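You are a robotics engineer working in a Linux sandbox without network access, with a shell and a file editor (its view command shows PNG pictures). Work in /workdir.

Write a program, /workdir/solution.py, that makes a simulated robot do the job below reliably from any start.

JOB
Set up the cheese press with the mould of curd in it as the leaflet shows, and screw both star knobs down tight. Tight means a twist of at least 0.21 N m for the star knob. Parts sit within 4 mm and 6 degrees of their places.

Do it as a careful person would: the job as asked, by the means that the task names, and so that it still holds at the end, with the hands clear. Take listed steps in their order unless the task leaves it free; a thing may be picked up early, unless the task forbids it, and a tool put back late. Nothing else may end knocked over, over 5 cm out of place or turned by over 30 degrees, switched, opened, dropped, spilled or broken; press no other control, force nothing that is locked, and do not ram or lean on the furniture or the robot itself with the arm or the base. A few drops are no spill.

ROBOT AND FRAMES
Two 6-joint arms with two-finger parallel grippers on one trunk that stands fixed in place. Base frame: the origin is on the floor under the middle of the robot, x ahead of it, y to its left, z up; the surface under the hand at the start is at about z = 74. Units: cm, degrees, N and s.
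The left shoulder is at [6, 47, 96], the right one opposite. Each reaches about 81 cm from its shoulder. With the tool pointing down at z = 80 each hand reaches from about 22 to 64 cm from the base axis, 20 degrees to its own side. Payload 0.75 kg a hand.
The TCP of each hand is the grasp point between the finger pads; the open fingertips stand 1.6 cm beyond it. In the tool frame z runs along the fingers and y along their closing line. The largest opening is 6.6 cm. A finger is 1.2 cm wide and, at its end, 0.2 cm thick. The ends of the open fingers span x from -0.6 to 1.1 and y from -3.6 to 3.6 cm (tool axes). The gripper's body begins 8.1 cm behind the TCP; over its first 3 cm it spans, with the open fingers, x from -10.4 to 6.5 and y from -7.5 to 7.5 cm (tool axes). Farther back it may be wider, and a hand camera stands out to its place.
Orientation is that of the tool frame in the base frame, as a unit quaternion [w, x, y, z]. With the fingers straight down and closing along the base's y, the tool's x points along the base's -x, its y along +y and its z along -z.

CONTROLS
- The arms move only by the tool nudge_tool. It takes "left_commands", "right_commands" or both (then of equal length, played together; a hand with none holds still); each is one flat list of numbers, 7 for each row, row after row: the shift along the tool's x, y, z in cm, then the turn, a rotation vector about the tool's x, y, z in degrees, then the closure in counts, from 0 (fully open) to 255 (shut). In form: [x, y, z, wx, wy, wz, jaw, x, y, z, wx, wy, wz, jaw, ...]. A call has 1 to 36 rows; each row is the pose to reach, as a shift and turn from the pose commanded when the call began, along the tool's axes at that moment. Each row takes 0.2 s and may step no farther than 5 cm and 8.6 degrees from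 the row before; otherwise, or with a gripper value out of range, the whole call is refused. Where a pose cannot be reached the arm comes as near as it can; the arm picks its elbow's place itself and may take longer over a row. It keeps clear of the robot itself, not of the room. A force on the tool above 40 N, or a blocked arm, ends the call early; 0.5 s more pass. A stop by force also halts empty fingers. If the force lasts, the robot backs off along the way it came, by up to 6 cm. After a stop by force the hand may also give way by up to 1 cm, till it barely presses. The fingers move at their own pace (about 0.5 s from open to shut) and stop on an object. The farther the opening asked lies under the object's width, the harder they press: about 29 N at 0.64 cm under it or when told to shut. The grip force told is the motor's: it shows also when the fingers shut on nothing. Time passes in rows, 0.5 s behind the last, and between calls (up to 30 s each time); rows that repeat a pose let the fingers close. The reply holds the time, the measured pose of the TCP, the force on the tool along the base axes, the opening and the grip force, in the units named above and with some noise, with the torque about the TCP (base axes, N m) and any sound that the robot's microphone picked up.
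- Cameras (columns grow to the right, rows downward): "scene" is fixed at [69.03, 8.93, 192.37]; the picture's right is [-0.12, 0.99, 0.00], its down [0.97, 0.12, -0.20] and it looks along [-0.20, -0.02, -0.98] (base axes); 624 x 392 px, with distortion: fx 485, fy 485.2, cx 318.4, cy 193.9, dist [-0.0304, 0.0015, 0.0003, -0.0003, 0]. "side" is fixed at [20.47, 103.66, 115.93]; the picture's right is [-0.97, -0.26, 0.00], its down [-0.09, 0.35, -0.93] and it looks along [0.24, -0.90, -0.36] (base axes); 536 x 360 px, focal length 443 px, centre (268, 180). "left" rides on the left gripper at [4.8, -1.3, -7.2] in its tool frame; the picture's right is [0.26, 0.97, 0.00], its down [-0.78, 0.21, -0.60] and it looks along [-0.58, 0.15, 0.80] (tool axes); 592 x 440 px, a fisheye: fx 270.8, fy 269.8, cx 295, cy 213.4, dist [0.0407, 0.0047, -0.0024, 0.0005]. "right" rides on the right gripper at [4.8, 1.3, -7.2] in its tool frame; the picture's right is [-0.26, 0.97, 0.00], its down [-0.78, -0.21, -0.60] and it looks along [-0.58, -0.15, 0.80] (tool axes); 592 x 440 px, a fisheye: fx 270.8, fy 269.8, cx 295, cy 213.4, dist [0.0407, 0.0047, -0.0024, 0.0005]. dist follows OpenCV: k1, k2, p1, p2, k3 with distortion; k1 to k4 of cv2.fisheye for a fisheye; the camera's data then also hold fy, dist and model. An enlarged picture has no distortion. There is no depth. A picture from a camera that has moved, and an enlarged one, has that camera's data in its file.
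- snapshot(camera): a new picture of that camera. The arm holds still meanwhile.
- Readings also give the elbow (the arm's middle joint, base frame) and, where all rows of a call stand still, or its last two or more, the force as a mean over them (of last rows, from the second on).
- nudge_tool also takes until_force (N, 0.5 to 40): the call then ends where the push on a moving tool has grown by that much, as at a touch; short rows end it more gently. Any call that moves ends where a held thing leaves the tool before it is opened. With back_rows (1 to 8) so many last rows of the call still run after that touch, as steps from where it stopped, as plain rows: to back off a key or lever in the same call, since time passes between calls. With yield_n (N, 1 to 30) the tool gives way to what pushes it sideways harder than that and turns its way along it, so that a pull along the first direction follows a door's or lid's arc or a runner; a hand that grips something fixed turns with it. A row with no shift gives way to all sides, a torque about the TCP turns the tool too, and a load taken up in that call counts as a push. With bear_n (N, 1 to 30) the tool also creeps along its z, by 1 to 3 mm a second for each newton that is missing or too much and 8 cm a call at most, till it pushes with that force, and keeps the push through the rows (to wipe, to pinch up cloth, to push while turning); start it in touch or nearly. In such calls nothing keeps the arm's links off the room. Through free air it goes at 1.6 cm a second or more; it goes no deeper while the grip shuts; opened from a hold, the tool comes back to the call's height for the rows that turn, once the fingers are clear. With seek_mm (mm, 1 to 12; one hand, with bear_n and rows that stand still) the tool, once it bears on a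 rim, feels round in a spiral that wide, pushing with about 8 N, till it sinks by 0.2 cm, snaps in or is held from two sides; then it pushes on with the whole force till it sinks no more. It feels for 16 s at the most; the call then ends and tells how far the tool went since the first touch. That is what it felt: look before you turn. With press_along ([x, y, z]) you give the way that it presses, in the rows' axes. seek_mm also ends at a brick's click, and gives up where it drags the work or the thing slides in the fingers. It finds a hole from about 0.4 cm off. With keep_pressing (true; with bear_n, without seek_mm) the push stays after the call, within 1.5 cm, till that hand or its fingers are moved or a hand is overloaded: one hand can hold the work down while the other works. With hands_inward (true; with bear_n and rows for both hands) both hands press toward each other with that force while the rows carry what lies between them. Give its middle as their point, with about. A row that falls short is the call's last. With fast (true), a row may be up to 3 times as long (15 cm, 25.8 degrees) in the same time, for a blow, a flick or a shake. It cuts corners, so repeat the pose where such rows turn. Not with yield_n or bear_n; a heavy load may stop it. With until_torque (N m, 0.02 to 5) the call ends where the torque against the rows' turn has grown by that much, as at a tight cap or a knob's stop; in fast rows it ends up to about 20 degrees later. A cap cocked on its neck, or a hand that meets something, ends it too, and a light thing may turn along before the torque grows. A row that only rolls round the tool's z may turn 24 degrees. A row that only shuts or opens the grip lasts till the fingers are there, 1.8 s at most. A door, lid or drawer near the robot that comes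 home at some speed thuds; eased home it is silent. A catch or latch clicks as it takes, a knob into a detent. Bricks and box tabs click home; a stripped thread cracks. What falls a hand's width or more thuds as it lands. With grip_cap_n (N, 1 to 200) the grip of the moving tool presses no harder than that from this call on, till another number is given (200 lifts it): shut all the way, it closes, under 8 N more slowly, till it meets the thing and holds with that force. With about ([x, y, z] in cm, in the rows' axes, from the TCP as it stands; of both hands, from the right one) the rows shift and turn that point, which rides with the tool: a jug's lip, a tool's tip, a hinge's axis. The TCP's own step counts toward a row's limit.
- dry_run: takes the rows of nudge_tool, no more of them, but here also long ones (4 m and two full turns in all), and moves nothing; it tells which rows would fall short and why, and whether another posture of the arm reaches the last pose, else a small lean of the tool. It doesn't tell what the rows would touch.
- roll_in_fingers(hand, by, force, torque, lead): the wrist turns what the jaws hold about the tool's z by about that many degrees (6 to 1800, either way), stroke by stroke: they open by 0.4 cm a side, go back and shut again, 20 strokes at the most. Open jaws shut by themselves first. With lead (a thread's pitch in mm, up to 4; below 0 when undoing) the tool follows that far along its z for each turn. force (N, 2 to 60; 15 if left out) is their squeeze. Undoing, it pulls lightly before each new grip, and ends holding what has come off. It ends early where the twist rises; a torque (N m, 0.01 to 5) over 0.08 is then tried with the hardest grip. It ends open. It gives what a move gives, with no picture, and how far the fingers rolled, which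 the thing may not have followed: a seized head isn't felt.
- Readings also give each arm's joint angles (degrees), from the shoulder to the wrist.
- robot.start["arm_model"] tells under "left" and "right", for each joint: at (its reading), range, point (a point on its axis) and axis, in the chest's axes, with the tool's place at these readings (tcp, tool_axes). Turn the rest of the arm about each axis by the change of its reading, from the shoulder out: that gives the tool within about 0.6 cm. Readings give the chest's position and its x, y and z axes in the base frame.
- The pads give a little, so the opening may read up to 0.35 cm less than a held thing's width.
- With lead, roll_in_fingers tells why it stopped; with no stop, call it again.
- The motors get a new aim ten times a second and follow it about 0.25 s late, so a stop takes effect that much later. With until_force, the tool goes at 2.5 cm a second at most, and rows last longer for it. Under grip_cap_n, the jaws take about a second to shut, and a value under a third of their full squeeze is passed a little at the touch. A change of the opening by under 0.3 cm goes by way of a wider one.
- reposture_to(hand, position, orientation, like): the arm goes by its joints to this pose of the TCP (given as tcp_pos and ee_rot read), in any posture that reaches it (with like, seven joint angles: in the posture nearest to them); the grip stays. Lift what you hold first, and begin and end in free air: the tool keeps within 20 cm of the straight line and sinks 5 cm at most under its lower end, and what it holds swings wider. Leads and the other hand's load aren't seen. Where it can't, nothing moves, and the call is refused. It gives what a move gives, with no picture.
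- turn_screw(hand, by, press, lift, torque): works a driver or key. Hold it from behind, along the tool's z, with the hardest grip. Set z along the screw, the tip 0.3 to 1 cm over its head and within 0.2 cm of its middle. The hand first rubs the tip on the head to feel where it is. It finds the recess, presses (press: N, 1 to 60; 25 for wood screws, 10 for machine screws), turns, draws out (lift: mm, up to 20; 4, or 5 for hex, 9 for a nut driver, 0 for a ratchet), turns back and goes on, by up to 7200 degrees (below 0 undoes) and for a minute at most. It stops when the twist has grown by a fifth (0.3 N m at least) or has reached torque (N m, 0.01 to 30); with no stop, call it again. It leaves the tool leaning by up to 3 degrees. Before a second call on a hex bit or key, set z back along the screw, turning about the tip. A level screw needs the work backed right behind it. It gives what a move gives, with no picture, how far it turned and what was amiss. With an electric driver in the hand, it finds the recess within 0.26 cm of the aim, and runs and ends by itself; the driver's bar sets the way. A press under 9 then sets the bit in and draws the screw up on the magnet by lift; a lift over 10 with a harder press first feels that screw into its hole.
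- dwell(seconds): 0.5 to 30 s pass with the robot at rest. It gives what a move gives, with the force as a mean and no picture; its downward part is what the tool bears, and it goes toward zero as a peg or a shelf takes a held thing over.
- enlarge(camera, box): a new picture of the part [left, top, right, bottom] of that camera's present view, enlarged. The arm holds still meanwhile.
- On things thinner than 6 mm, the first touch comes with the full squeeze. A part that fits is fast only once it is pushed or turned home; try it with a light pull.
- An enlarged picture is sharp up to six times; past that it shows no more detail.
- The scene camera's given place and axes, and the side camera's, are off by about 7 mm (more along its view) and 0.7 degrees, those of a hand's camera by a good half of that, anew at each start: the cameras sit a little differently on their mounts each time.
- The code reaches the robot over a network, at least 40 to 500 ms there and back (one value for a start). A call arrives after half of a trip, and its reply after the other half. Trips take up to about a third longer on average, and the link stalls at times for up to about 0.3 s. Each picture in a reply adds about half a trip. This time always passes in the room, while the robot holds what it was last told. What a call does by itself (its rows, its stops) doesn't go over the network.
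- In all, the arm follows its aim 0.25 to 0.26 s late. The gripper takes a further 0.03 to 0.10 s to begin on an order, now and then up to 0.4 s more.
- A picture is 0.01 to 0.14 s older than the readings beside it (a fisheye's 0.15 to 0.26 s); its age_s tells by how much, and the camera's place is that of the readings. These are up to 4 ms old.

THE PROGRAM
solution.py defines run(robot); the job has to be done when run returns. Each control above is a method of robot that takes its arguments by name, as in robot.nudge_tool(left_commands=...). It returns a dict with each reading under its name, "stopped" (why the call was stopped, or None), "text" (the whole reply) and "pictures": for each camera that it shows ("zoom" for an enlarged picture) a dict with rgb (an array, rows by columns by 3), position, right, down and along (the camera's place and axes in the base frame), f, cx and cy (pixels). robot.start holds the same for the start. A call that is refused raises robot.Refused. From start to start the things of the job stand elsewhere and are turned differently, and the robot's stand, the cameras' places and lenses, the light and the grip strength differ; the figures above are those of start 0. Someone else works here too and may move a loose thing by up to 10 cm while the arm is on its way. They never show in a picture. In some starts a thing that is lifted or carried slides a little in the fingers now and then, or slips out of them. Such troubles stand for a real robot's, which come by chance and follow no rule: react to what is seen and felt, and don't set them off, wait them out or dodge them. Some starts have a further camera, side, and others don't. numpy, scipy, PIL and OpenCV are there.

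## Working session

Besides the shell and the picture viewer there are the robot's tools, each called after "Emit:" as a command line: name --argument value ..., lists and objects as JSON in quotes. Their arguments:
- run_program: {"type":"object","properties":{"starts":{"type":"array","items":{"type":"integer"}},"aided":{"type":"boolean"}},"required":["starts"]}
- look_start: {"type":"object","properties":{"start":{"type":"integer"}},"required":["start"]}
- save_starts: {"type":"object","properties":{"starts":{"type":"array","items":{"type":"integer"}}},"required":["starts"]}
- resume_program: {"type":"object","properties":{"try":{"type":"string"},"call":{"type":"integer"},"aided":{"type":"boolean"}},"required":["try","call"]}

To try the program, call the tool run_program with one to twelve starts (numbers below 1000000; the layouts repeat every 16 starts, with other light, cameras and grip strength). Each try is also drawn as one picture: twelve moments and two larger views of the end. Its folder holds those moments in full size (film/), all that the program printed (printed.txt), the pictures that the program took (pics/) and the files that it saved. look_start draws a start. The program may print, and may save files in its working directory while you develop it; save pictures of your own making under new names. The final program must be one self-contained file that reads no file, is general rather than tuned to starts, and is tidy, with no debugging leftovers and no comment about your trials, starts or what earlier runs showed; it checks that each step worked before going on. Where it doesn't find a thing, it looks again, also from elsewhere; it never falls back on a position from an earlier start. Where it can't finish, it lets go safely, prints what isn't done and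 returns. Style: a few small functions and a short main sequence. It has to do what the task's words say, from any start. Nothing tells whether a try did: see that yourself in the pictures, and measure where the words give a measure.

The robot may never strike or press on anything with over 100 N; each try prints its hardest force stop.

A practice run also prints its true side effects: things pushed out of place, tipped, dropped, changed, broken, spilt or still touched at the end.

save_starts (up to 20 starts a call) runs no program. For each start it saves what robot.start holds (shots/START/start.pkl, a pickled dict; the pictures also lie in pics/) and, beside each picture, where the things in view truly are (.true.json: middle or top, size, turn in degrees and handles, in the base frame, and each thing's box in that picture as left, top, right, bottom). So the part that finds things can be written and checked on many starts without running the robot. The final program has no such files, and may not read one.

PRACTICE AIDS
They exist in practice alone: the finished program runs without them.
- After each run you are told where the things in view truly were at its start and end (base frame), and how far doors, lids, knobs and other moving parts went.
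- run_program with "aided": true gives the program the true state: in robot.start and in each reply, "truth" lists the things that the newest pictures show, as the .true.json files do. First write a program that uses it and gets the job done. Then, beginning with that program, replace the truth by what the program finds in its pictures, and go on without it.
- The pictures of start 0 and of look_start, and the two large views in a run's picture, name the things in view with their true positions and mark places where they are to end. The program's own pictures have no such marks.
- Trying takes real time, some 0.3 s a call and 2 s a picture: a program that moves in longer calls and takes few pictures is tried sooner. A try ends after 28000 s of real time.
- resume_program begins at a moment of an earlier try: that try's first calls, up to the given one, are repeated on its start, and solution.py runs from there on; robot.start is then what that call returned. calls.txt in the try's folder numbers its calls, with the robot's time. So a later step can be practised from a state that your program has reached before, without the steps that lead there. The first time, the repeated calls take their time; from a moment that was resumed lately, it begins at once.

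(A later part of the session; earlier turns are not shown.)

Emit:
run_program --starts '[70,68,83,69]' --aided true

```text
start 70: the program ran to its end; ended at 384 s after 214 calls; force stops 0; side effects: none; picture: runs/037_start70/film.png
truly, at the start (base frame, cm): press base middle [41.7, -7.6, 85.2], turned -18.0 degrees; whey pan middle [39.1, 13.5, 75.2], turned -100.0 degrees; draining grid middle [55.7, 14.0, 76.1], turned -108.0 degrees; cheese mould middle [37.8, -28.7, 77.6], turned -53.0 degrees; follower middle [30.9, -40.6, 76.0], turned -80.0 degrees; pressing block middle [50.1, -24.7, 76.8], turned -124.0 degrees; cross bar middle [47.1, 31.9, 75.0], turned 171.0 degrees; spring middle [41.9, -41.4, 75.6], turned 126.0 degrees; brass washer middle [56.7, -44.8, 76.0], turned -90.0 degrees; spring middle [59.2, -25.8, 75.6], turned 39.0 degrees; brass washer middle [51.7, -44.8, 76.0], turned -90.0 degrees; star knob middle [77.3, -47.1, 75.1], turned -141.0 degrees; star knob middle [68.4, -28.0, 75.1], turned 41.0 degrees; peg board middle [54.2, -45.3, 75.2], turned -180.0 degrees; leaflet middle [77.5, -1.3, 87.3], turned -97.0 degrees
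truly, at the end (base frame, cm): press base middle [41.7, -7.6, 85.2], turned -18.0 degrees; whey pan middle [39.1, 13.5, 75.2], turned -100.0 degrees; draining grid middle [55.7, 14.0, 76.1], turned -108.0 degrees; cheese mould middle [37.8, -28.7, 77.6], turned -53.0 degrees; follower middle [30.9, -40.6, 76.0], turned -80.0 degrees; pressing block middle [50.1, -24.7, 76.8], turned -124.0 degrees; cross bar middle [47.1, 31.9, 75.0], turned 171.0 degrees; spring middle [41.9, -41.4, 75.6], turned 126.0 degrees; brass washer middle [56.7, -44.8, 76.0], turned -90.0 degrees; spring middle [59.2, -25.8, 75.6], turned 39.0 degrees; brass washer middle [51.7, -44.8, 76.0], turned -90.0 degrees; star knob middle [77.3, -47.1, 75.1], turned -141.0 degrees; star knob middle [32.2, -4.6, 96.5], turned 138.0 degrees; folded green t-shirt middle [41.2, 75.5, 77.1], turned -89.0 degrees; folded green t-shirt middle [41.5, 75.9, 75.0], turned -91.0 degrees

start 68: the program ran to its end; ended at 431 s after 210 calls; force stops 0; side effects: none; picture: runs/037_start68/film.png
truly, at the start (base frame, cm): press base middle [40.9, -9.9, 85.2], turned 179.0 degrees; whey pan middle [46.2, 17.3, 75.2], turned 32.0 degrees; draining grid middle [62.4, 12.1, 76.1], turned -93.0 degrees; cheese mould middle [47.8, -25.7, 77.6], turned -9.0 degrees; follower middle [60.3, -58.3, 76.0], turned -31.0 degrees; pressing block middle [62.5, -1.9, 76.8], turned -76.0 degrees; cross bar middle [46.9, 35.4, 75.0], turned 29.0 degrees; spring middle [50.4, -44.5, 75.6], turned 32.0 degrees; brass washer middle [65.6, -34.5, 76.0], turned -91.0 degrees; spring middle [55.6, -24.2, 75.6], turned 51.0 degrees; brass washer middle [60.6, -34.4, 76.0], turned -91.0 degrees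; star knob middle [38.5, -33.4, 75.1], turned -118.0 degrees; star knob middle [73.0, -49.3, 75.1], turned 42.0 degrees; peg board middle [63.1, -34.9, 75.2], turned 179.0 degrees
truly, at the end (base frame, cm): press base middle [40.9, -9.9, 85.2], turned 179.0 degrees; whey pan middle [46.2, 17.3, 75.2], turned 32.0 degrees; draining grid middle [62.4, 12.1, 76.1], turned -93.0 degrees; cheese mould middle [47.8, -25.7, 77.6], turned -9.0 degrees; follower middle [60.3, -58.3, 76.0], turned -31.0 degrees; pressing block middle [62.5, -1.9, 76.8], turned -76.0 degrees; cross bar middle [46.9, 35.4, 75.0], turned 29.0 degrees; spring middle [50.4, -44.5, 75.6], turned 32.0 degrees; brass washer middle [65.6, -34.5, 76.0], turned -91.0 degrees; spring middle [55.6, -24.2, 75.6], turned 51.0 degrees; brass washer middle [60.6, -34.4, 76.0], turned -91.0 degrees; star knob middle [44.9, -37.4, 75.1], turned -118.0 degrees; star knob middle [30.9, -9.8, 96.5], turned -175.0 degrees; folded green t-shirt middle [46.2, 75.5, 77.1], turned -89.0 degrees; folded green t-shirt middle [46.5, 75.9, 75.0], turned -91.0 degrees
Setback: the star knob is not seen where it should be.

start 83: the program ran to its end; ended at 407 s after 190 calls; force stops 0; side effects: none; picture: runs/037_start83/film.png
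truly, at the start (base frame, cm): press base middle [41.0, -11.6, 85.2], turned -168.0 degrees; whey pan middle [38.4, 17.1, 75.2], turned 75.0 degrees; draining grid middle [69.1, 17.0, 76.1], turned -68.0 degrees; cheese mould middle [42.7, -28.7, 77.6], turned -177.0 degrees; follower middle [31.3, -31.2, 76.0], turned 88.0 degrees; pressing block middle [62.4, -56.8, 76.8], turned 2.0 degrees; cross bar middle [51.9, 31.0, 75.0], turned -3.0 degrees; spring middle [60.8, -4.6, 75.6], turned -53.0 degrees; brass washer middle [62.0, -42.0, 76.0], turned -90.0 degrees; spring middle [47.1, -51.4, 75.6], turned 90.0 degrees; brass washer middle [57.0, -42.0, 76.0], turned -90.0 degrees; star knob middle [65.6, -20.5, 75.1], turned -115.0 degrees; star knob middle [58.3, -29.5, 75.1], turned -176.0 degrees; peg board middle [59.5, -42.5, 75.2], turned 180.0 degrees
truly, at the end (base frame, cm): press base middle [40.9, -11.7, 85.2], turned -168.0 degrees; whey pan middle [38.4, 17.1, 75.2], turned 75.0 degrees; draining grid middle [69.1, 17.0, 76.1], turned -68.0 degrees; cheese mould middle [42.7, -28.7, 77.6], turned -177.0 degrees; follower middle [31.3, -31.2, 76.0], turned 88.0 degrees; pressing block middle [62.4, -56.8, 76.8], turned 2.0 degrees; cross bar middle [51.9, 31.0, 75.0], turned -3.0 degrees; spring middle [60.8, -4.6, 75.6], turned -53.0 degrees; brass washer middle [62.0, -42.0, 76.0], turned -90.0 degrees; spring middle [47.1, -51.4, 75.6], turned 90.0 degrees; brass washer middle [57.0, -42.0, 76.0], turned -90.0 degrees; star knob middle [31.2, -13.8, 96.5], turned -27.0 degrees; star knob middle [58.3, -29.5, 75.1], turned -176.0 degrees; folded green t-shirt middle [46.2, 75.5, 77.1], turned -89.0 degrees; folded green t-shirt middle [46.5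, 75.9, 75.0], turned -91.0 degrees

start 69: the program ran to its end; ended at 370 s after 191 calls; force stops 0; side effects: none; picture: runs/037_start69/film.png
truly, at the start (base frame, cm): press base middle [44.1, -12.1, 85.2], turned 11.0 degrees; whey pan middle [44.2, 9.1, 75.2], turned 40.0 degrees; draining grid middle [61.5, 20.2, 76.1], turned -106.0 degrees; cheese mould middle [47.6, -28.5, 77.6], turned -90.0 degrees; follower middle [40.2, -39.4, 76.0], turned -27.0 degrees; pressing block middle [35.1, -28.6, 76.8], turned -28.0 degrees; cross bar middle [39.7, 30.3, 75.0], turned 137.0 degrees; spring middle [67.1, -24.6, 75.6], turned -26.0 degrees; brass washer middle [57.4, -42.0, 76.0], turned -80.0 degrees; spring middle [70.0, -43.4, 75.6], turned -3.0 degrees; brass washer middle [52.5, -42.9, 76.0], turned -80.0 degrees; star knob middle [30.6, -45.5, 75.1], turned 139.0 degrees; star knob middle [70.0, -49.2, 75.1], turned -158.0 degrees; peg board middle [55.0, -42.9, 75.2], turned -170.0 degrees
truly, at the end (base frame, cm): press base middle [44.1, -12.1, 85.2], turned 11.0 degrees; whey pan middle [44.2, 9.1, 75.2], turned 40.0 degrees; draining grid middle [61.5, 20.2, 76.1], turned -106.0 degrees; cheese mould middle [47.6, -28.5, 77.6], turned -90.0 degrees; follower middle [40.2, -39.4, 76.0], turned -27.0 degrees; pressing block middle [35.1, -28.6, 76.8], turned -28.0 degrees; cross bar middle [39.7, 30.3, 75.0], turned 137.0 degrees; spring middle [67.1, -24.6, 75.6], turned -26.0 degrees; brass washer middle [57.4, -42.0, 76.0], turned -80.0 degrees; spring middle [70.0, -43.4, 75.6], turned -3.0 degrees; brass washer middle [52.5, -42.9, 76.0], turned -80.0 degrees; star knob middle [34.3, -13.9, 96.5], turned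 -134.0 degrees; star knob middle [70.0, -49.2, 75.1], turned -158.0 degrees; folded green t-shirt middle [46.2, 75.5, 77.1], turned -89.0 degrees; folded green t-shirt middle [46.5, 75.9, 75.0], turned -91.0 degrees; peg board middle [55.0, -42.9, 75.2], turned -170.0 degrees
```

```bash
cd /workdir; grep -E "TWIRL|Error|TEXT|TROUBLE" runs/037_*/log.txt | cut -c6-500
```

```text
037_start68/log.txt: 38 TROUBLE the star knob is not seen where it should be
037_start68/log.txt:145 TWIRL down asked 1560 hand 1559.97 true 1560.0 tight False (-17.0, [30.9, -9.8, 96.6], 0) 75:0.07 | 195:0.06 | 315:0.03 | 435:0.06 | 555:0.03 | 675:0.06 | 795:0.07 | 915:0.01 | 1035:0.05 | 1155:0.05 | 1275:0.05 | 1395:0.04 | 1515:0.06 | 1560:0.03 |
037_start68/log.txt:174 TWIRL cross asked 240 hand 239.78 true 241.0 tight False (102.0, [30.9, -9.8, 96.6], 0) 19:0.04 37:0.03 56:0.03 74:0.04 | 94:0.04 114:0.05 134:0.05 154:0.07 175:0.03 195:0.03 | 217:0.07 240:0.07 |
037_start68/log.txt:195 TWIRL beyond asked 840 hand 312.72 true 295.0 tight True (167.0, [30.9, -9.8, 96.5], 0) 74:0.07 | 194:0.04 | 313:0.45 |
037_start68/log.txt:210 TWIRL undo asked -20 hand 19.69 true -18.0 tight False (-175.0, [30.9, -9.8, 96.5], 0) 4:-0.35 9:-0.35 14:-0.24 20:-0.17 |
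037_start69/log.txt:127 TWIRL down asked 1560 hand 1565.43 true 1570.0 tight False (14.0, [34.3, -13.9, 96.6], 0) 115:0.05 | 236:0.03 | 356:0.10 | 476:0.05 | 595:0.05 | 715:0.09 | 835:0.09 | 955:0.09 | 1075:0.06 | 1195:0.09 | 1315:0.03 | 1435:0.07 | 1556:0.03 | 1565:0.02 |
037_start69/log.txt:156 TWIRL cross asked 240 hand 240.01 true 240.0 tight False (134.0, [34.3, -13.9, 96.6], 0) 21:0.05 42:0.07 63:0.05 85:-0.02 106:0.03 | 126:0.05 145:0.04 165:0.04 186:0.06 206:0.05 225:0.06 | 240:0.07 |
037_start69/log.txt:176 TWIRL beyond asked 840 hand 343.8 true 287.0 tight True (-153.0, [34.3, -13.9, 96.5], 0) 106:0.08 | 226:0.02 | 344:0.63 |
037_start69/log.txt:191 TWIRL undo asked -20 hand 19.53 true -19.0 tight False (-134.0, [34.3, -13.9, 96.5], 0) 4:-0.35 9:-0.34 14:-0.25 20:-0.17 |
037_start70/log.txt: 33 TWIRL gentle catch
037_start70/log.txt:148 TWIRL down asked 1560 hand 1559.74 true 1560.0 tight False (-65.0, [32.2, -4.6, 96.6], 0) 88:0.02 | 207:0.05 | 328:0.06 | 447:0.03 | 568:0.04 | 688:0.03 | 808:0.04 | 928:0.04 | 1048:0.05 | 1168:0.03 | 1288:0.05 | 1408:0.04 | 1528:0.03 | 1560:0.04 |
037_start70/log.txt:177 TWIRL cross asked 240 hand 240.02 true 240.0 tight False (55.0, [32.2, -4.6, 96.6], 0) 22:0.06 44:0.04 65:0.08 87:0.07 | 107:0.05 127:0.03 147:0.05 167:0.05 187:0.08 207:0.11 | 224:0.06 240:0.04 |
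037_start70/log.txt:197 TWIRL beyond asked 840 hand 324.8 true 296.0 tight True (119.0, [32.2, -4.6, 96.5], 0) 87:0.06 | 207:0.07 | 325:0.58 |
037_start70/log.txt:214 TWIRL undo asked -20 hand 19.38 true -19.0 tight False (138.0, [32.2, -4.6, 96.5], 0) 4:-0.35 9:-0.24 14:-0.21 19:-0.17 |
037_start83/log.txt:126 TWIRL down asked 1560 hand 1559.69 true 1566.0 tight False (124.0, [31.2, -13.7, 96.6], 0) 102:0.07 | 222:0.08 | 342:0.06 | 462:0.00 | 582:0.10 | 702:0.11 | 822:0.05 | 942:0.04 | 1062:0.06 | 1182:0.10 | 1302:0.07 | 1422:0.09 | 1542:0.05 | 1560:0.06 |
037_start83/log.txt:155 TWIRL cross asked 240 hand 239.82 true 240.0 tight False (-116.0, [31.2, -13.7, 96.6], 0) 19:0.09 38:0.05 57:0.05 76:0.07 95:0.02 | 115:0.07 135:0.05 156:0.01 176:0.08 196:0.07 216:0.07 | 240:0.04 |
037_start83/log.txt:175 TWIRL beyond asked 840 hand 334.44 true 290.0 tight True (-46.0, [31.2, -13.7, 96.5], 0) 96:0.03 | 216:0.05 | 334:0.39 |
037_start83/log.txt:190 TWIRL undo asked -20 hand 19.63 true -19.0 tight False (-27.0, [31.2, -13.8, 96.5], 0) 4:-0.31 9:-0.28 14:-0.20 20:-0.18 |
```

```bash
cd /workdir; ls; ls src dev; cat src/k_screw.py; cat dev/x_base.py dev/x_bare.py dev/x_fine.py
```

```text
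__pycache__
data
dev
pics
runs
shots
solution.py
src
start0
dev:
an1.py
an2.py
an3.py
an_joint.py
an_tau.py
base0.py
basefit.py
basefit2.py
build.py
cam0.py
dset.py
ed.py
fits.py
fset.py
kin.py
lib.py
loc0.py
mkset.py
mont.py
ov2.py
peaks.py
pics.py
probe.py
rec.py
show.sh
slips.py
st.py
stack.py
standchk.py
t_base.py
t_bias.py
t_bias2.py
t_col.py
t_col2.py
t_dims.py
t_drift.py
t_fall.py
t_fall2.py
t_find.py
t_find2.py
t_finger.py
t_knob.py
t_look.py
t_miss.py
t_parts.py
t_parts2.py
t_place.py
t_plan.py
t_plan2.py
t_plan3.py
t_plan4.py
t_plan5.py
t_rank.py
t_rank_show.py
t_reach.py
t_search.py
t_search_show.py
t_sits.py
t_sp1.py
t_spring.py
t_stand.py
t_tight.py
t_top.py
t_top2.py
t_top3.py
t_vis.py
t_washer.py
t_washer2.py
t_x.py
tools.py
tr.py
wall.py
x_a.py
x_b.py
x_bare.py
x_base.py
x_c.py
x_d.py
x_drop.py
x_e.py
x_fall.py
x_fine.py
x_probe.py
x_seat.py
x_survey.py
x_tight.py

src:
a_geometry.py
b_shapes.py
c_parts.py
d_vision.py
e_table.py
f_survey.py
g_arm.py
h_room.py
i_plan.py
j_skills.py
k_screw.py
l_main.py
# ---------------------------------------------------------------- screwing

PITCH = 0.125
TIGHT = 0.4
TOUCHING = TABLE + 21.5


class Stance:
    """The arm and the grip from which a knob is best turned, with strokes as long as they come easily."""

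    def __init__(self, room, knob):
        seat = Seat(pose(knob.pose[:3, 3]), 0.5)
        plans = [Plan(Visits(room.obstacles(), arm, knob, seat, SPINS[:4], swing)) for arm in room.arms for swing in SWINGS]
        plan = min(plans, key=lambda plan: plan.cost - 0.15 * plan.swing)
        if np.isinf(plan.cost):
            raise Trouble("a star knob is out of reach")
        self.knob, self.arm, self.grip, self.opening = knob, plan.arm, plan.grip, opening(plan.thick)
        self.middle, self.reach = heading(plan.seat.pose), plan.swing

    @property
    def spin(self):
        return wrap(heading(self.arm.pose @ inv(self.grip)) - self.middle)

    @property
    def flats(self):
        """The spin farthest back at which the fingers meet two flats of the knob."""
        return self.reach - (self.reach + self.middle - heading(self.knob.pose)) % 60

    def aim(self, spin):
        return pose(self.knob.pose[:3, 3]) @ turn("z", self.middle + spin) @ self.grip

    def swing(self, spin, *more, **options):
        return self.arm.follow(self.arm.calibration.inverse(self.aim(np.linspace(self.spin, spin, 31))), *more, **options)

    def stroke(self):
        """Grips the knob and turns it to the end of the swing, near its seat step by step; stops when it feels tight."""
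        self.arm.open_to(0)
        if self.arm.width < 2.5:
            raise Trouble("a star knob is not in the fingers")
        if self.knob.pose[2, 3] > TOUCHING + 0.15 and self.swing(-self.reach, 0.9, False, until_torque=0.3):
            return False
        for spin in np.arange(self.spin - 10, min(-self.reach - 5, self.spin - 11), -10):
            self.swing(spin, 0.6, False)
            note("PROBE", self.spin, self.arm.twist, self.arm.width, self.arm.reply[self.arm.side + "_contact_force"])
            if self.arm.twist > TIGHT:
                return True
        return False


def knob_heading(room, arm, knob):
    """Looks how a knob on its rod is turned."""
    room.measure(arm, room.look(arm, True), knob, [0.03, 0.03, 0.03, 0, 0, 4], [0.03, 0.03, 0.1, 0, 0, 15])
    return heading(knob.pose)


def screw(room, knob):
    """Turns a knob by strokes down to its washer, or from there by most of a turn; tells whether it stood firm."""
    stance, angle = Stance(room, knob), max(300, 360 * (knob.pose[2, 3] - TOUCHING) / PITCH)
    arm, turned, tight = stance.arm, 0.0, False
    arm.open_to(stance.opening)
    room.travel(arm, shift(z=3) @ stance.aim(stance.flats))
    before = knob_heading(room, arm, knob)
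    reach_around(arm, stance.aim(stance.flats))
    while turned < angle and not tight:
        if turned:
            stance.swing(stance.flats)
            arm.settle(stance.aim(stance.flats), inv(stance.grip), level=0.2, height=0.35)
        tight = stance.stroke()
        step = max(stance.flats - stance.spin, 0.1)
        note("STROKE", arm.side, 180 - slant(stance.grip), stance.reach, step, knob.pose[2, 3] - TABLE, arm.width, arm.twist, arm.joints[2], arm.miss(stance.aim(stance.spin), inv(stance.grip))[:3])
        knob.pose, turned = shift(z=-PITCH * step / 360) @ knob.pose @ turn("z", -step), turned + step
        arm.open_to(stance.opening)
        if norm(arm.miss(stance.aim(stance.spin), inv(stance.grip))[:2]) > 0.8:
            raise Trouble("the hand has strayed from a star knob")
    lift(arm, 3)
    if tight and knob.pose[2, 3] > TOUCHING + 0.3:
        raise Trouble("a star knob jams before it is down")
    firm = tight and abs(wrap(knob_heading(room, arm, knob) - before, 60)) < 6
    note("FIRM", tight, firm, turned, wrap(before - heading(knob.pose), 60))
    return firm


def tighten(room):
    """Screws the knobs down in turn, so that the bar stays level, until neither gives way to a tight twist twice running."""
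    proofs = 0
    for _ in range(12):
        proofs = proofs + 1 if all([screw(room, knob) for knob in room.named("star knob")]) else 0
        if proofs == 2:
            return True
    raise Trouble("the star knobs do not come tight")


def true_knob(room,arm,knob):
    r=room.robot.snapshot(camera=arm.side)
    K=[t for t in r['truth'] if t['name']=='star knob' and norm(np.subtract(t['centre'][:2],knob.pose[:2,3]))<5]
    return (K[0]['yaw'],K[0]['centre'],K[0]['tilt']) if K else (np.nan,0,0)
def stack(room,tag):
    r=room.robot.snapshot(camera='scene')
    note('STACK',tag,' '.join('%s%s/%d/%d'%(t['name'].split()[-1][:4],str(t['centre']).replace(' ',''),t['yaw'],t['tilt']) for t in r['truth'] if abs(t['centre'][1])<30 and t['centre'][0]<65))
def start_room(robot):
    folder,call=('031_start70',469) if robot.start['time']<1200 else ('031_start61',434)
    room=restore(robot,folder,call)
    for arm in room.arms: arm.read(robot.start); arm.jaw=255*(1-arm.width/OPEN); arm.anchor()
    for k in room.named('star knob'): k.pose[2,3]=TOUCHING+.03
    return room

def twirl(room,knob,angle,step=10,tag='',off=(0,0,0),limit=0.4):
    """turn by about angle (>0 tightens); returns (turned, tight)"""
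    st=Stance(room,knob); arm=st.arm; way=np.sign(angle); done=0; tight=False
    flats=lambda: way*(st.reach-(st.reach+way*(st.middle-heading(knob.pose)))%60)
    arm.open_to(st.opening); room.travel(arm,shift(z=3)@st.aim(flats())); knob_heading(room,arm,knob)
    y0=true_knob(room,arm,knob)[0]; reach_around(arm,st.aim(flats())); R=[]
    while done<abs(angle)-4 and not tight:
        if done: st.swing(flats()); arm.settle(st.aim(flats()),inv(st.grip),level=0.2,height=0.35)
        s0=flats(); arm.open_to(0); span=max(min(abs(angle)-done,way*s0+st.reach),10); n=max(int(span/step+.5),1)
        keep=knob.pose.copy(); knob.pose=pose(off)@keep
        for k in range(1,n+1):
            st.swing(s0-way*span*k/n,0.6 if step<30 else 0.9,False)
            R.append('%.0f:%.2f'%(done+way*(s0-st.spin),arm.twist))
            if way>0 and arm.twist>limit: tight=True; break
        d=way*(s0-st.spin); done+=d; knob.pose=shift(z=-way*PITCH*d/360)@keep@turn('z',-way*d)
        arm.open_to(st.opening); R.append('|')
    t=true_knob(room,arm,knob); lift(arm,3)
    note('TWIRL',tag,'asked',angle,'hand',done,'true',way*((way*(y0-t[0])-done+180)%360-180+done),'tight',tight,t,' '.join(R))
    return done,tight
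_catch=catch_thread
def gentle_catch(arm,seat):
    grip=arm.load.grip
    if not lower(arm,seat): return False
    start=shift(z=-0.4)@upright(arm.pose@grip)
    arm.follow(arm.calibration.inverse(start@turn("z",np.linspace(0,-2*SWINGS[0],31))@inv(grip)),0.6,False)
    return True
def main(robot):
    global catch_thread
    room=Room(robot); persist(room,Room.explore)
    seats=[Seat(shift(x,0,22.05),0.45,room.base) for x in RODS]
    seats.sort(key=lambda s:s.pose[0,3]); seat=seats[0]
    if int(robot.start['left_tcp_pos'][0]*100)%2: catch_thread=gentle_catch; note('TWIRL gentle catch')
    persist(room,assemble,'star knob',seat,seat)
    knob=[t for t in room.named('star knob') if t.seated][0]
    d,tight=twirl(room,knob,1560,200,'down',limit=0.3)
    if not tight: d,tight=twirl(room,knob,240,20,'cross',limit=0.35)
    if not tight: d,tight=twirl(room,knob,840,200,'beyond',limit=0.3)
    if tight: twirl(room,knob,-20,5,'undo')
def creep(st,step,n,tag,limit=0.5):
    arm=st.arm; R=[]; s0=st.spin; axis=pose((arm.command@inv(st.grip))[:3,3])
    for k in range(n):
        arm.send(np.array([axis@turn('z',-step)@inv(axis)@arm.command]))
        R.append('%.1f:%.2f'%(s0-st.spin,arm.twist))
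        if np.sign(step)*arm.twist>limit: break
    note('FINE',tag,' '.join(R),'F',arm.reply[arm.side+'_contact_force'])
def take(room,knob):
    st=Stance(room,knob); arm=st.arm; s=lambda: (heading(knob.pose)-st.middle+30)%60-30
    arm.open_to(st.opening); room.travel(arm,shift(z=3)@st.aim(s())); knob_heading(room,arm,knob)
    reach_around(arm,st.aim(s())); arm.open_to(0); return st
def drop(room,st):
    knob=st.knob; knob.pose=pose(knob.pose[:3,3])@turn('z',st.middle+st.spin)
    st.arm.open_to(st.opening); note('FINE truth',true_knob(room,st.arm,knob)); lift(st.arm,3)
def main(robot):
    room=start_room(robot); near,far=room.named('star knob')
    twirl(room,near,480,200,'near quick')
    twirl(room,near,480,20,'near on',limit=0.35); stack(room,'near H')
    st=take(room,near)
    creep(st,1,8,'tighten'); creep(st,-0.7,20,'undo'); creep(st,0.7,30,'tighten again')
    st.arm.open_to(st.opening); note('FINE truth',true_knob(room,st.arm,near)); st.arm.open_to(0)
    creep(st,-0.6,10,'undo after regrip'); creep(st,1.5,12,'tighten third')
    drop(room,st)
    twirl(room,far,200,10,'far with near at H'); stack(room,'far')
    twirl(room,near,-1080,200,'near free'); stack(room,'near free')
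    twirl(room,far,-120,10,'far undo'); twirl(room,far,240,10,'far redo'); stack(room,'far redo')
```

```bash
cd /workdir; cat src/l_main.py; cat src/j_skills.py
```

```text
# ---------------------------------------------------------------- the job

# The leaflet's steps: the part, its places along the base, the height of its foot, and how far above that it meets its guides.
RODS = (-ROD_SPAN, ROD_SPAN)
STEPS = [("whey pan", [0], 3.1, 1.3), ("draining grid", [0], 3.5, 2.1), ("mould", [0], 4.3, 3.5),
         ("follower", [0], 9.3, 2.1), ("pressing block", [0], 10.1, 3.3), ("cross bar", [0], 15.75, 7.1),
         ("spring", RODS, 17.75, 4.75), ("washer", RODS, 20.95, 1.55), ("star knob", RODS, 22.05, 0.45)]


def persist(room, step, *arguments):
    """Repeats a step until it has worked; after any trouble it first empties the hands and looks around anew."""
    trouble = None
    for _ in range(14):
        try:
            if trouble and room.base:
                empty_hands(room)
                room.survey()
            trouble = None
            if step(room, *arguments):
                return
        except (Trouble, room.robot.Refused) as error:
            note("TROUBLE", error)
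            print(f"Setback: {error}.")
            trouble = error
    raise trouble or Trouble("a part did not come to sit in its place")


def assemble(room, name, seat, later):
    """Makes the next move toward filling a seat; tells whether a part sits there now."""
    if any(inspect(room, thing, seat) for thing in room.loose() if thing.entry):
        return True
    plan = plan_move(room, name, seat, later)
    if sight(room, plan):
        pick(room, plan)
        put(room, plan.arm, plan.seat.turned(plan.swing))
    return plan.thing.seated


def unfinished(room):
    parts = Counter({name: len(places) for name, places, _, _ in STEPS}) - Counter(t.name for t in room.things if t.seated)
    return [f"the {name} is not in place" for name in parts.elements()] + ["the star knobs are not screwed tight"]


def run(robot):
    room = Room(robot)
    try:
        persist(room, Room.explore)
        note("STEP", "ready", room)
        for name, places, height, entry in STEPS:
            seats = [Seat(shift(x, 0, height), entry, room.base) for x in places]
            for seat in seats:
                persist(room, assemble, name, seat, seats[-1])
                note("STEP", name, room)
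        persist(room, tighten)
        print("The press is set up and both star knobs are tight.")
    except (Trouble, robot.Refused) as trouble:
        print(f"Stopped, as {trouble}. Not done: {'; '.join(unfinished(room))}.")
    with suppress(Trouble, robot.Refused):
        empty_hands(room)
    for arm in room.arms:
        with suppress(Trouble, robot.Refused):
            room.park(arm)
# ---------------------------------------------------------------- handling

NUDGES = [(0, 0), (-0.14, 0), (0, 0.14), (0, -0.14), (0.14, 0), (-0.17, 0.2), (-0.17, -0.2), (-0.3, 0),
          (0.15, 0.22), (0.15, -0.22), (0.3, 0), (0, 0)]
LOOSELY_GUIDED = ("draining grid", "mould", "follower", "pressing block")


def lift(arm, height):
    arm.move(shift(z=height) @ arm.pose, 0.5)


def reach_around(arm, goal):
    """Lowers the open fingers to a pose; where that is at the table, they feel for it."""
    arm.move(shift(z=2.2) @ goal, 0.5)
    arm.settle(shift(z=2.2) @ goal, level=0.15, height=0.5)
    arm.move(goal, 0.3)
    arm.settle(goal, level=0.1)
    if tip_height(goal) < 0.25:
        arm.move(shift(z=-0.5) @ goal, 0.2, free=False)
    if norm(arm.miss(goal)[:3]) > 0.8:
        raise Trouble("the fingers did not get around a part")


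def sight(room, plan):
    """Brings the open hand over a thing and measures it; tells whether it is about as the plan has it."""
    arm, thing, axis = plan.arm, plan.thing, plan.thing.pose[:3, 2]
    arm.open_to(opening(plan.thick))
    room.travel(arm, shift(z=plan.origin.rise) @ thing.pose @ plan.grip)
    near = room.measure(arm, room.look(arm), thing, thing.spread(0.35, 2), thing.spread(1.0, 6))
    return near and norm(thing.pose[:3, 2] - axis) < 0.07


def pick(room, plan):
    """Takes a thing from where it rests and measures how it lies in the fingers."""
    arm, thing = plan.arm, plan.thing
    reach_around(arm, thing.pose @ plan.grip)
    grip = inv(arm.pose) @ thing.pose
    arm.open_to(0)
    arm.load = Load(thing, shift(y=(inv(plan.grip) - grip)[1, 3]) @ grip, plan.thick, Seat(thing.pose, thing.entry))
    if not arm.holding:
        raise Trouble(f"the {thing.name} is not in the fingers")
    lift(arm, plan.origin.rise)
    room.watch(arm, False)


def lower(arm, seat):
    """Lowers the load step by step from just over its guides until it rests; tells whether that is at its seat."""
    height = lambda: (arm.pose @ arm.load.grip - seat.pose)[2, 3]
    guided = seat.entry > 1
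    for step, goal in enumerate([*np.arange(seat.entry - 1.2, 0.3, -1.5), -0.25 if guided else -0.5, -1.1, -1.7]):
        if step == 0 and arm.at_shoulder_height:
            arm.dip(height() - goal)
        else:
            arm.move(shift(z=goal) @ seat.pose @ inv(arm.load.grip), 0.2, free=False)
        stuck = height() > max(min(goal + 1.25, seat.entry - 0.65), 0.55)
        rests = goal + 0.3 < height() < 0.55 or guided and height() < 0.1
        if stuck or rests or not arm.holding:
            break
    return height() < 0.55 and arm.holding


def centre(arm, seat):
    """Eases off a load that rests in its seat and slides it to the middle of its guides."""
    goal = pose((seat.pose - arm.pose @ arm.load.grip)[:3, 3] * [1, 1, 0]) @ arm.pose
    arm.send(np.array([shift(z=0.3) @ arm.command] * 2))
    arm.settle(goal, arm.load.grip, 0.06, 1)
    note("CENTRED", (arm.pose @ arm.load.grip - seat.pose)[:3, 3], "F", arm.reply[arm.side + "_contact_force"])


def catch_thread(arm, seat):
    """Presses a knob onto its rod, gives it a first turn and pulls at it lightly; tells whether it is fast."""
    grip = arm.load.grip
    if lower(arm, seat):
        start = shift(z=-0.6) @ upright(arm.pose @ grip)
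        arm.follow(arm.calibration.inverse(start @ turn("z", np.linspace(0, -2 * SWINGS[0], 31)) @ inv(grip)), 0.6, False)
    height = arm.pose[2, 3]
    arm.dip(-1.5)
    note("PULL", height, arm.pose[2, 3] - height, arm.reply[arm.side + "_contact_force"])
    if arm.pose[2, 3] > height + 0.3 or not arm.holding:
        return False
    arm.dip(0.1)
    return True


def let_go(arm, seat):
    """Opens the fingers and draws them up from a thing at a seat."""
    thing = arm.load.thing
    arm.open_to(opening(arm.load.thick))
    arm.load, thing.pose, thing.entry = None, seat.pose.copy(), seat.entry
    lift(arm, seat.rise)


def sits(room, arm, thing, seat):
    """Looks whether a thing sits in its seat in the press; if not, its pose is the one that is seen."""
    room.measure(arm, room.look(arm, True), thing, [0.12, 0.12, 0.12, 0.7, 0.7, 1], [0.5, 0.5, 0.8, 4, 4, 3],
                 possible=lambda place: place[2, 3] > seat.pose[2, 3] - 0.25)
    miss = inv(seat.pose) @ thing.pose
    thing.seated = bool(norm(miss[:2, 3]) < 0.5 and miss[2, 3] < 0.6 and slant(miss) < 6)
    if thing.seated:
        thing.pose = seat.turned(heading(miss)).pose
    return thing.seated


def inspect(room, thing, seat):
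    """Looks again, from up to three sides, whether a thing sits in its seat; forgets it if it is not seen there."""
    for _ in range(3):
        ways = takings(room, thing)
        for way in ways:
            way.costs += RANDOM.uniform(0, 30, way.costs.shape)
        plan = cheapest(ways)
        with suppress(Trouble):
            if plan.cost < np.inf:
                plan.arm.open_to(opening(plan.thick))
                room.travel(plan.arm, shift(z=plan.seat.rise) @ thing.pose @ plan.grip)
                return sits(room, plan.arm, thing, seat)
    room.things.remove(thing)
    raise Trouble(f"the {thing.name} is not seen in the press")


def put(room, arm, seat):
    """Sets the held thing into a seat, trying a little beside it where it sticks."""
    load, at_press = arm.load, bool(seat.carrier)
    thing, aim = load.thing, lambda height: shift(z=height) @ seat.pose @ inv(load.grip)
    enter = catch_thread if at_press and thing.name == "star knob" else lower
    room.travel(arm, aim(seat.rise))
    if at_press and room.follow_press(arm):
        raise Trouble("the press was moved")
    room.watch(arm, at_press)
    load.over = seat
    outward = np.degrees(np.arctan2(*(seat.pose[:2, 3] - arm.linkage.shoulder[:2])[::-1]))
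    for nudge in NUDGES:
        arm.move(aim(seat.entry + 0.9), 0.4)
        room.watch(arm, at_press)
        offset = carry(turn("z", outward), np.r_[nudge, 0] - [0.04, 0, 0])
        arm.settle(pose(offset) @ aim(seat.entry + 0.9), load.grip, 0.06 if at_press else 0.2, 0.5)
        if enter(arm, seat):
            break
    else:
        raise Trouble(f"the {thing.name} does not go down to its place")
    if at_press and thing.name in LOOSELY_GUIDED:
        centre(arm, seat)
    let_go(arm, seat.turned(heading(inv(seat.pose) @ arm.pose @ load.grip)))
    if not at_press:
        thing.pose[2, 3] = rest_height(thing.kind, thing.pose[:3, 3], room.things)
    elif enter is catch_thread:
        thing.seated = True
    else:
        sits(room, arm, thing, seat)


def put_back(room, arm):
    """Sets the held thing down where it came from or on a free spot, else on what lies under it."""
    load = arm.load
    aim = lambda seat, height: shift(z=height) @ seat.pose @ inv(load.grip)

    def within_reach(seat):
        joints = arm.calibration.inverse(aim(seat, [0.3, seat.rise]))
        return slack(joints).min() > -3 and leeway(arm, joints, opening(load.thick), room.obstacles(arm)).min() > 0

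    spots = [spot.turned(spin) for spot in free_spots(room, load.thing) for spin in range(0, 360, 60)]
    for seat in itertools.islice(filter(within_reach, [load.origin] * (load.origin.entry == 0) + spots), 4):
        with suppress(Trouble):
            room.travel(arm, aim(seat, seat.rise))
            break
    else:
        here = arm.pose @ load.grip
        seat = Seat(shift(z=TABLE - here[2, 3]) @ here, here[2, 3] - TABLE)
    lower(arm, seat)
    let_go(arm, Seat(arm.pose @ load.grip))


def empty_hands(room):
    """Puts back what is still held and opens the fingers."""
    for arm in room.arms:
        if arm.holding:
            put_back(room, arm)
        if arm.load:
            load, arm.load = arm.load, None
            load.thing.pose, load.thing.entry = load.over.pose, load.over.entry
            arm.open_to(opening(load.thick))
        elif arm.jaw == 255:
            arm.open_to(opening(arm.width))
```

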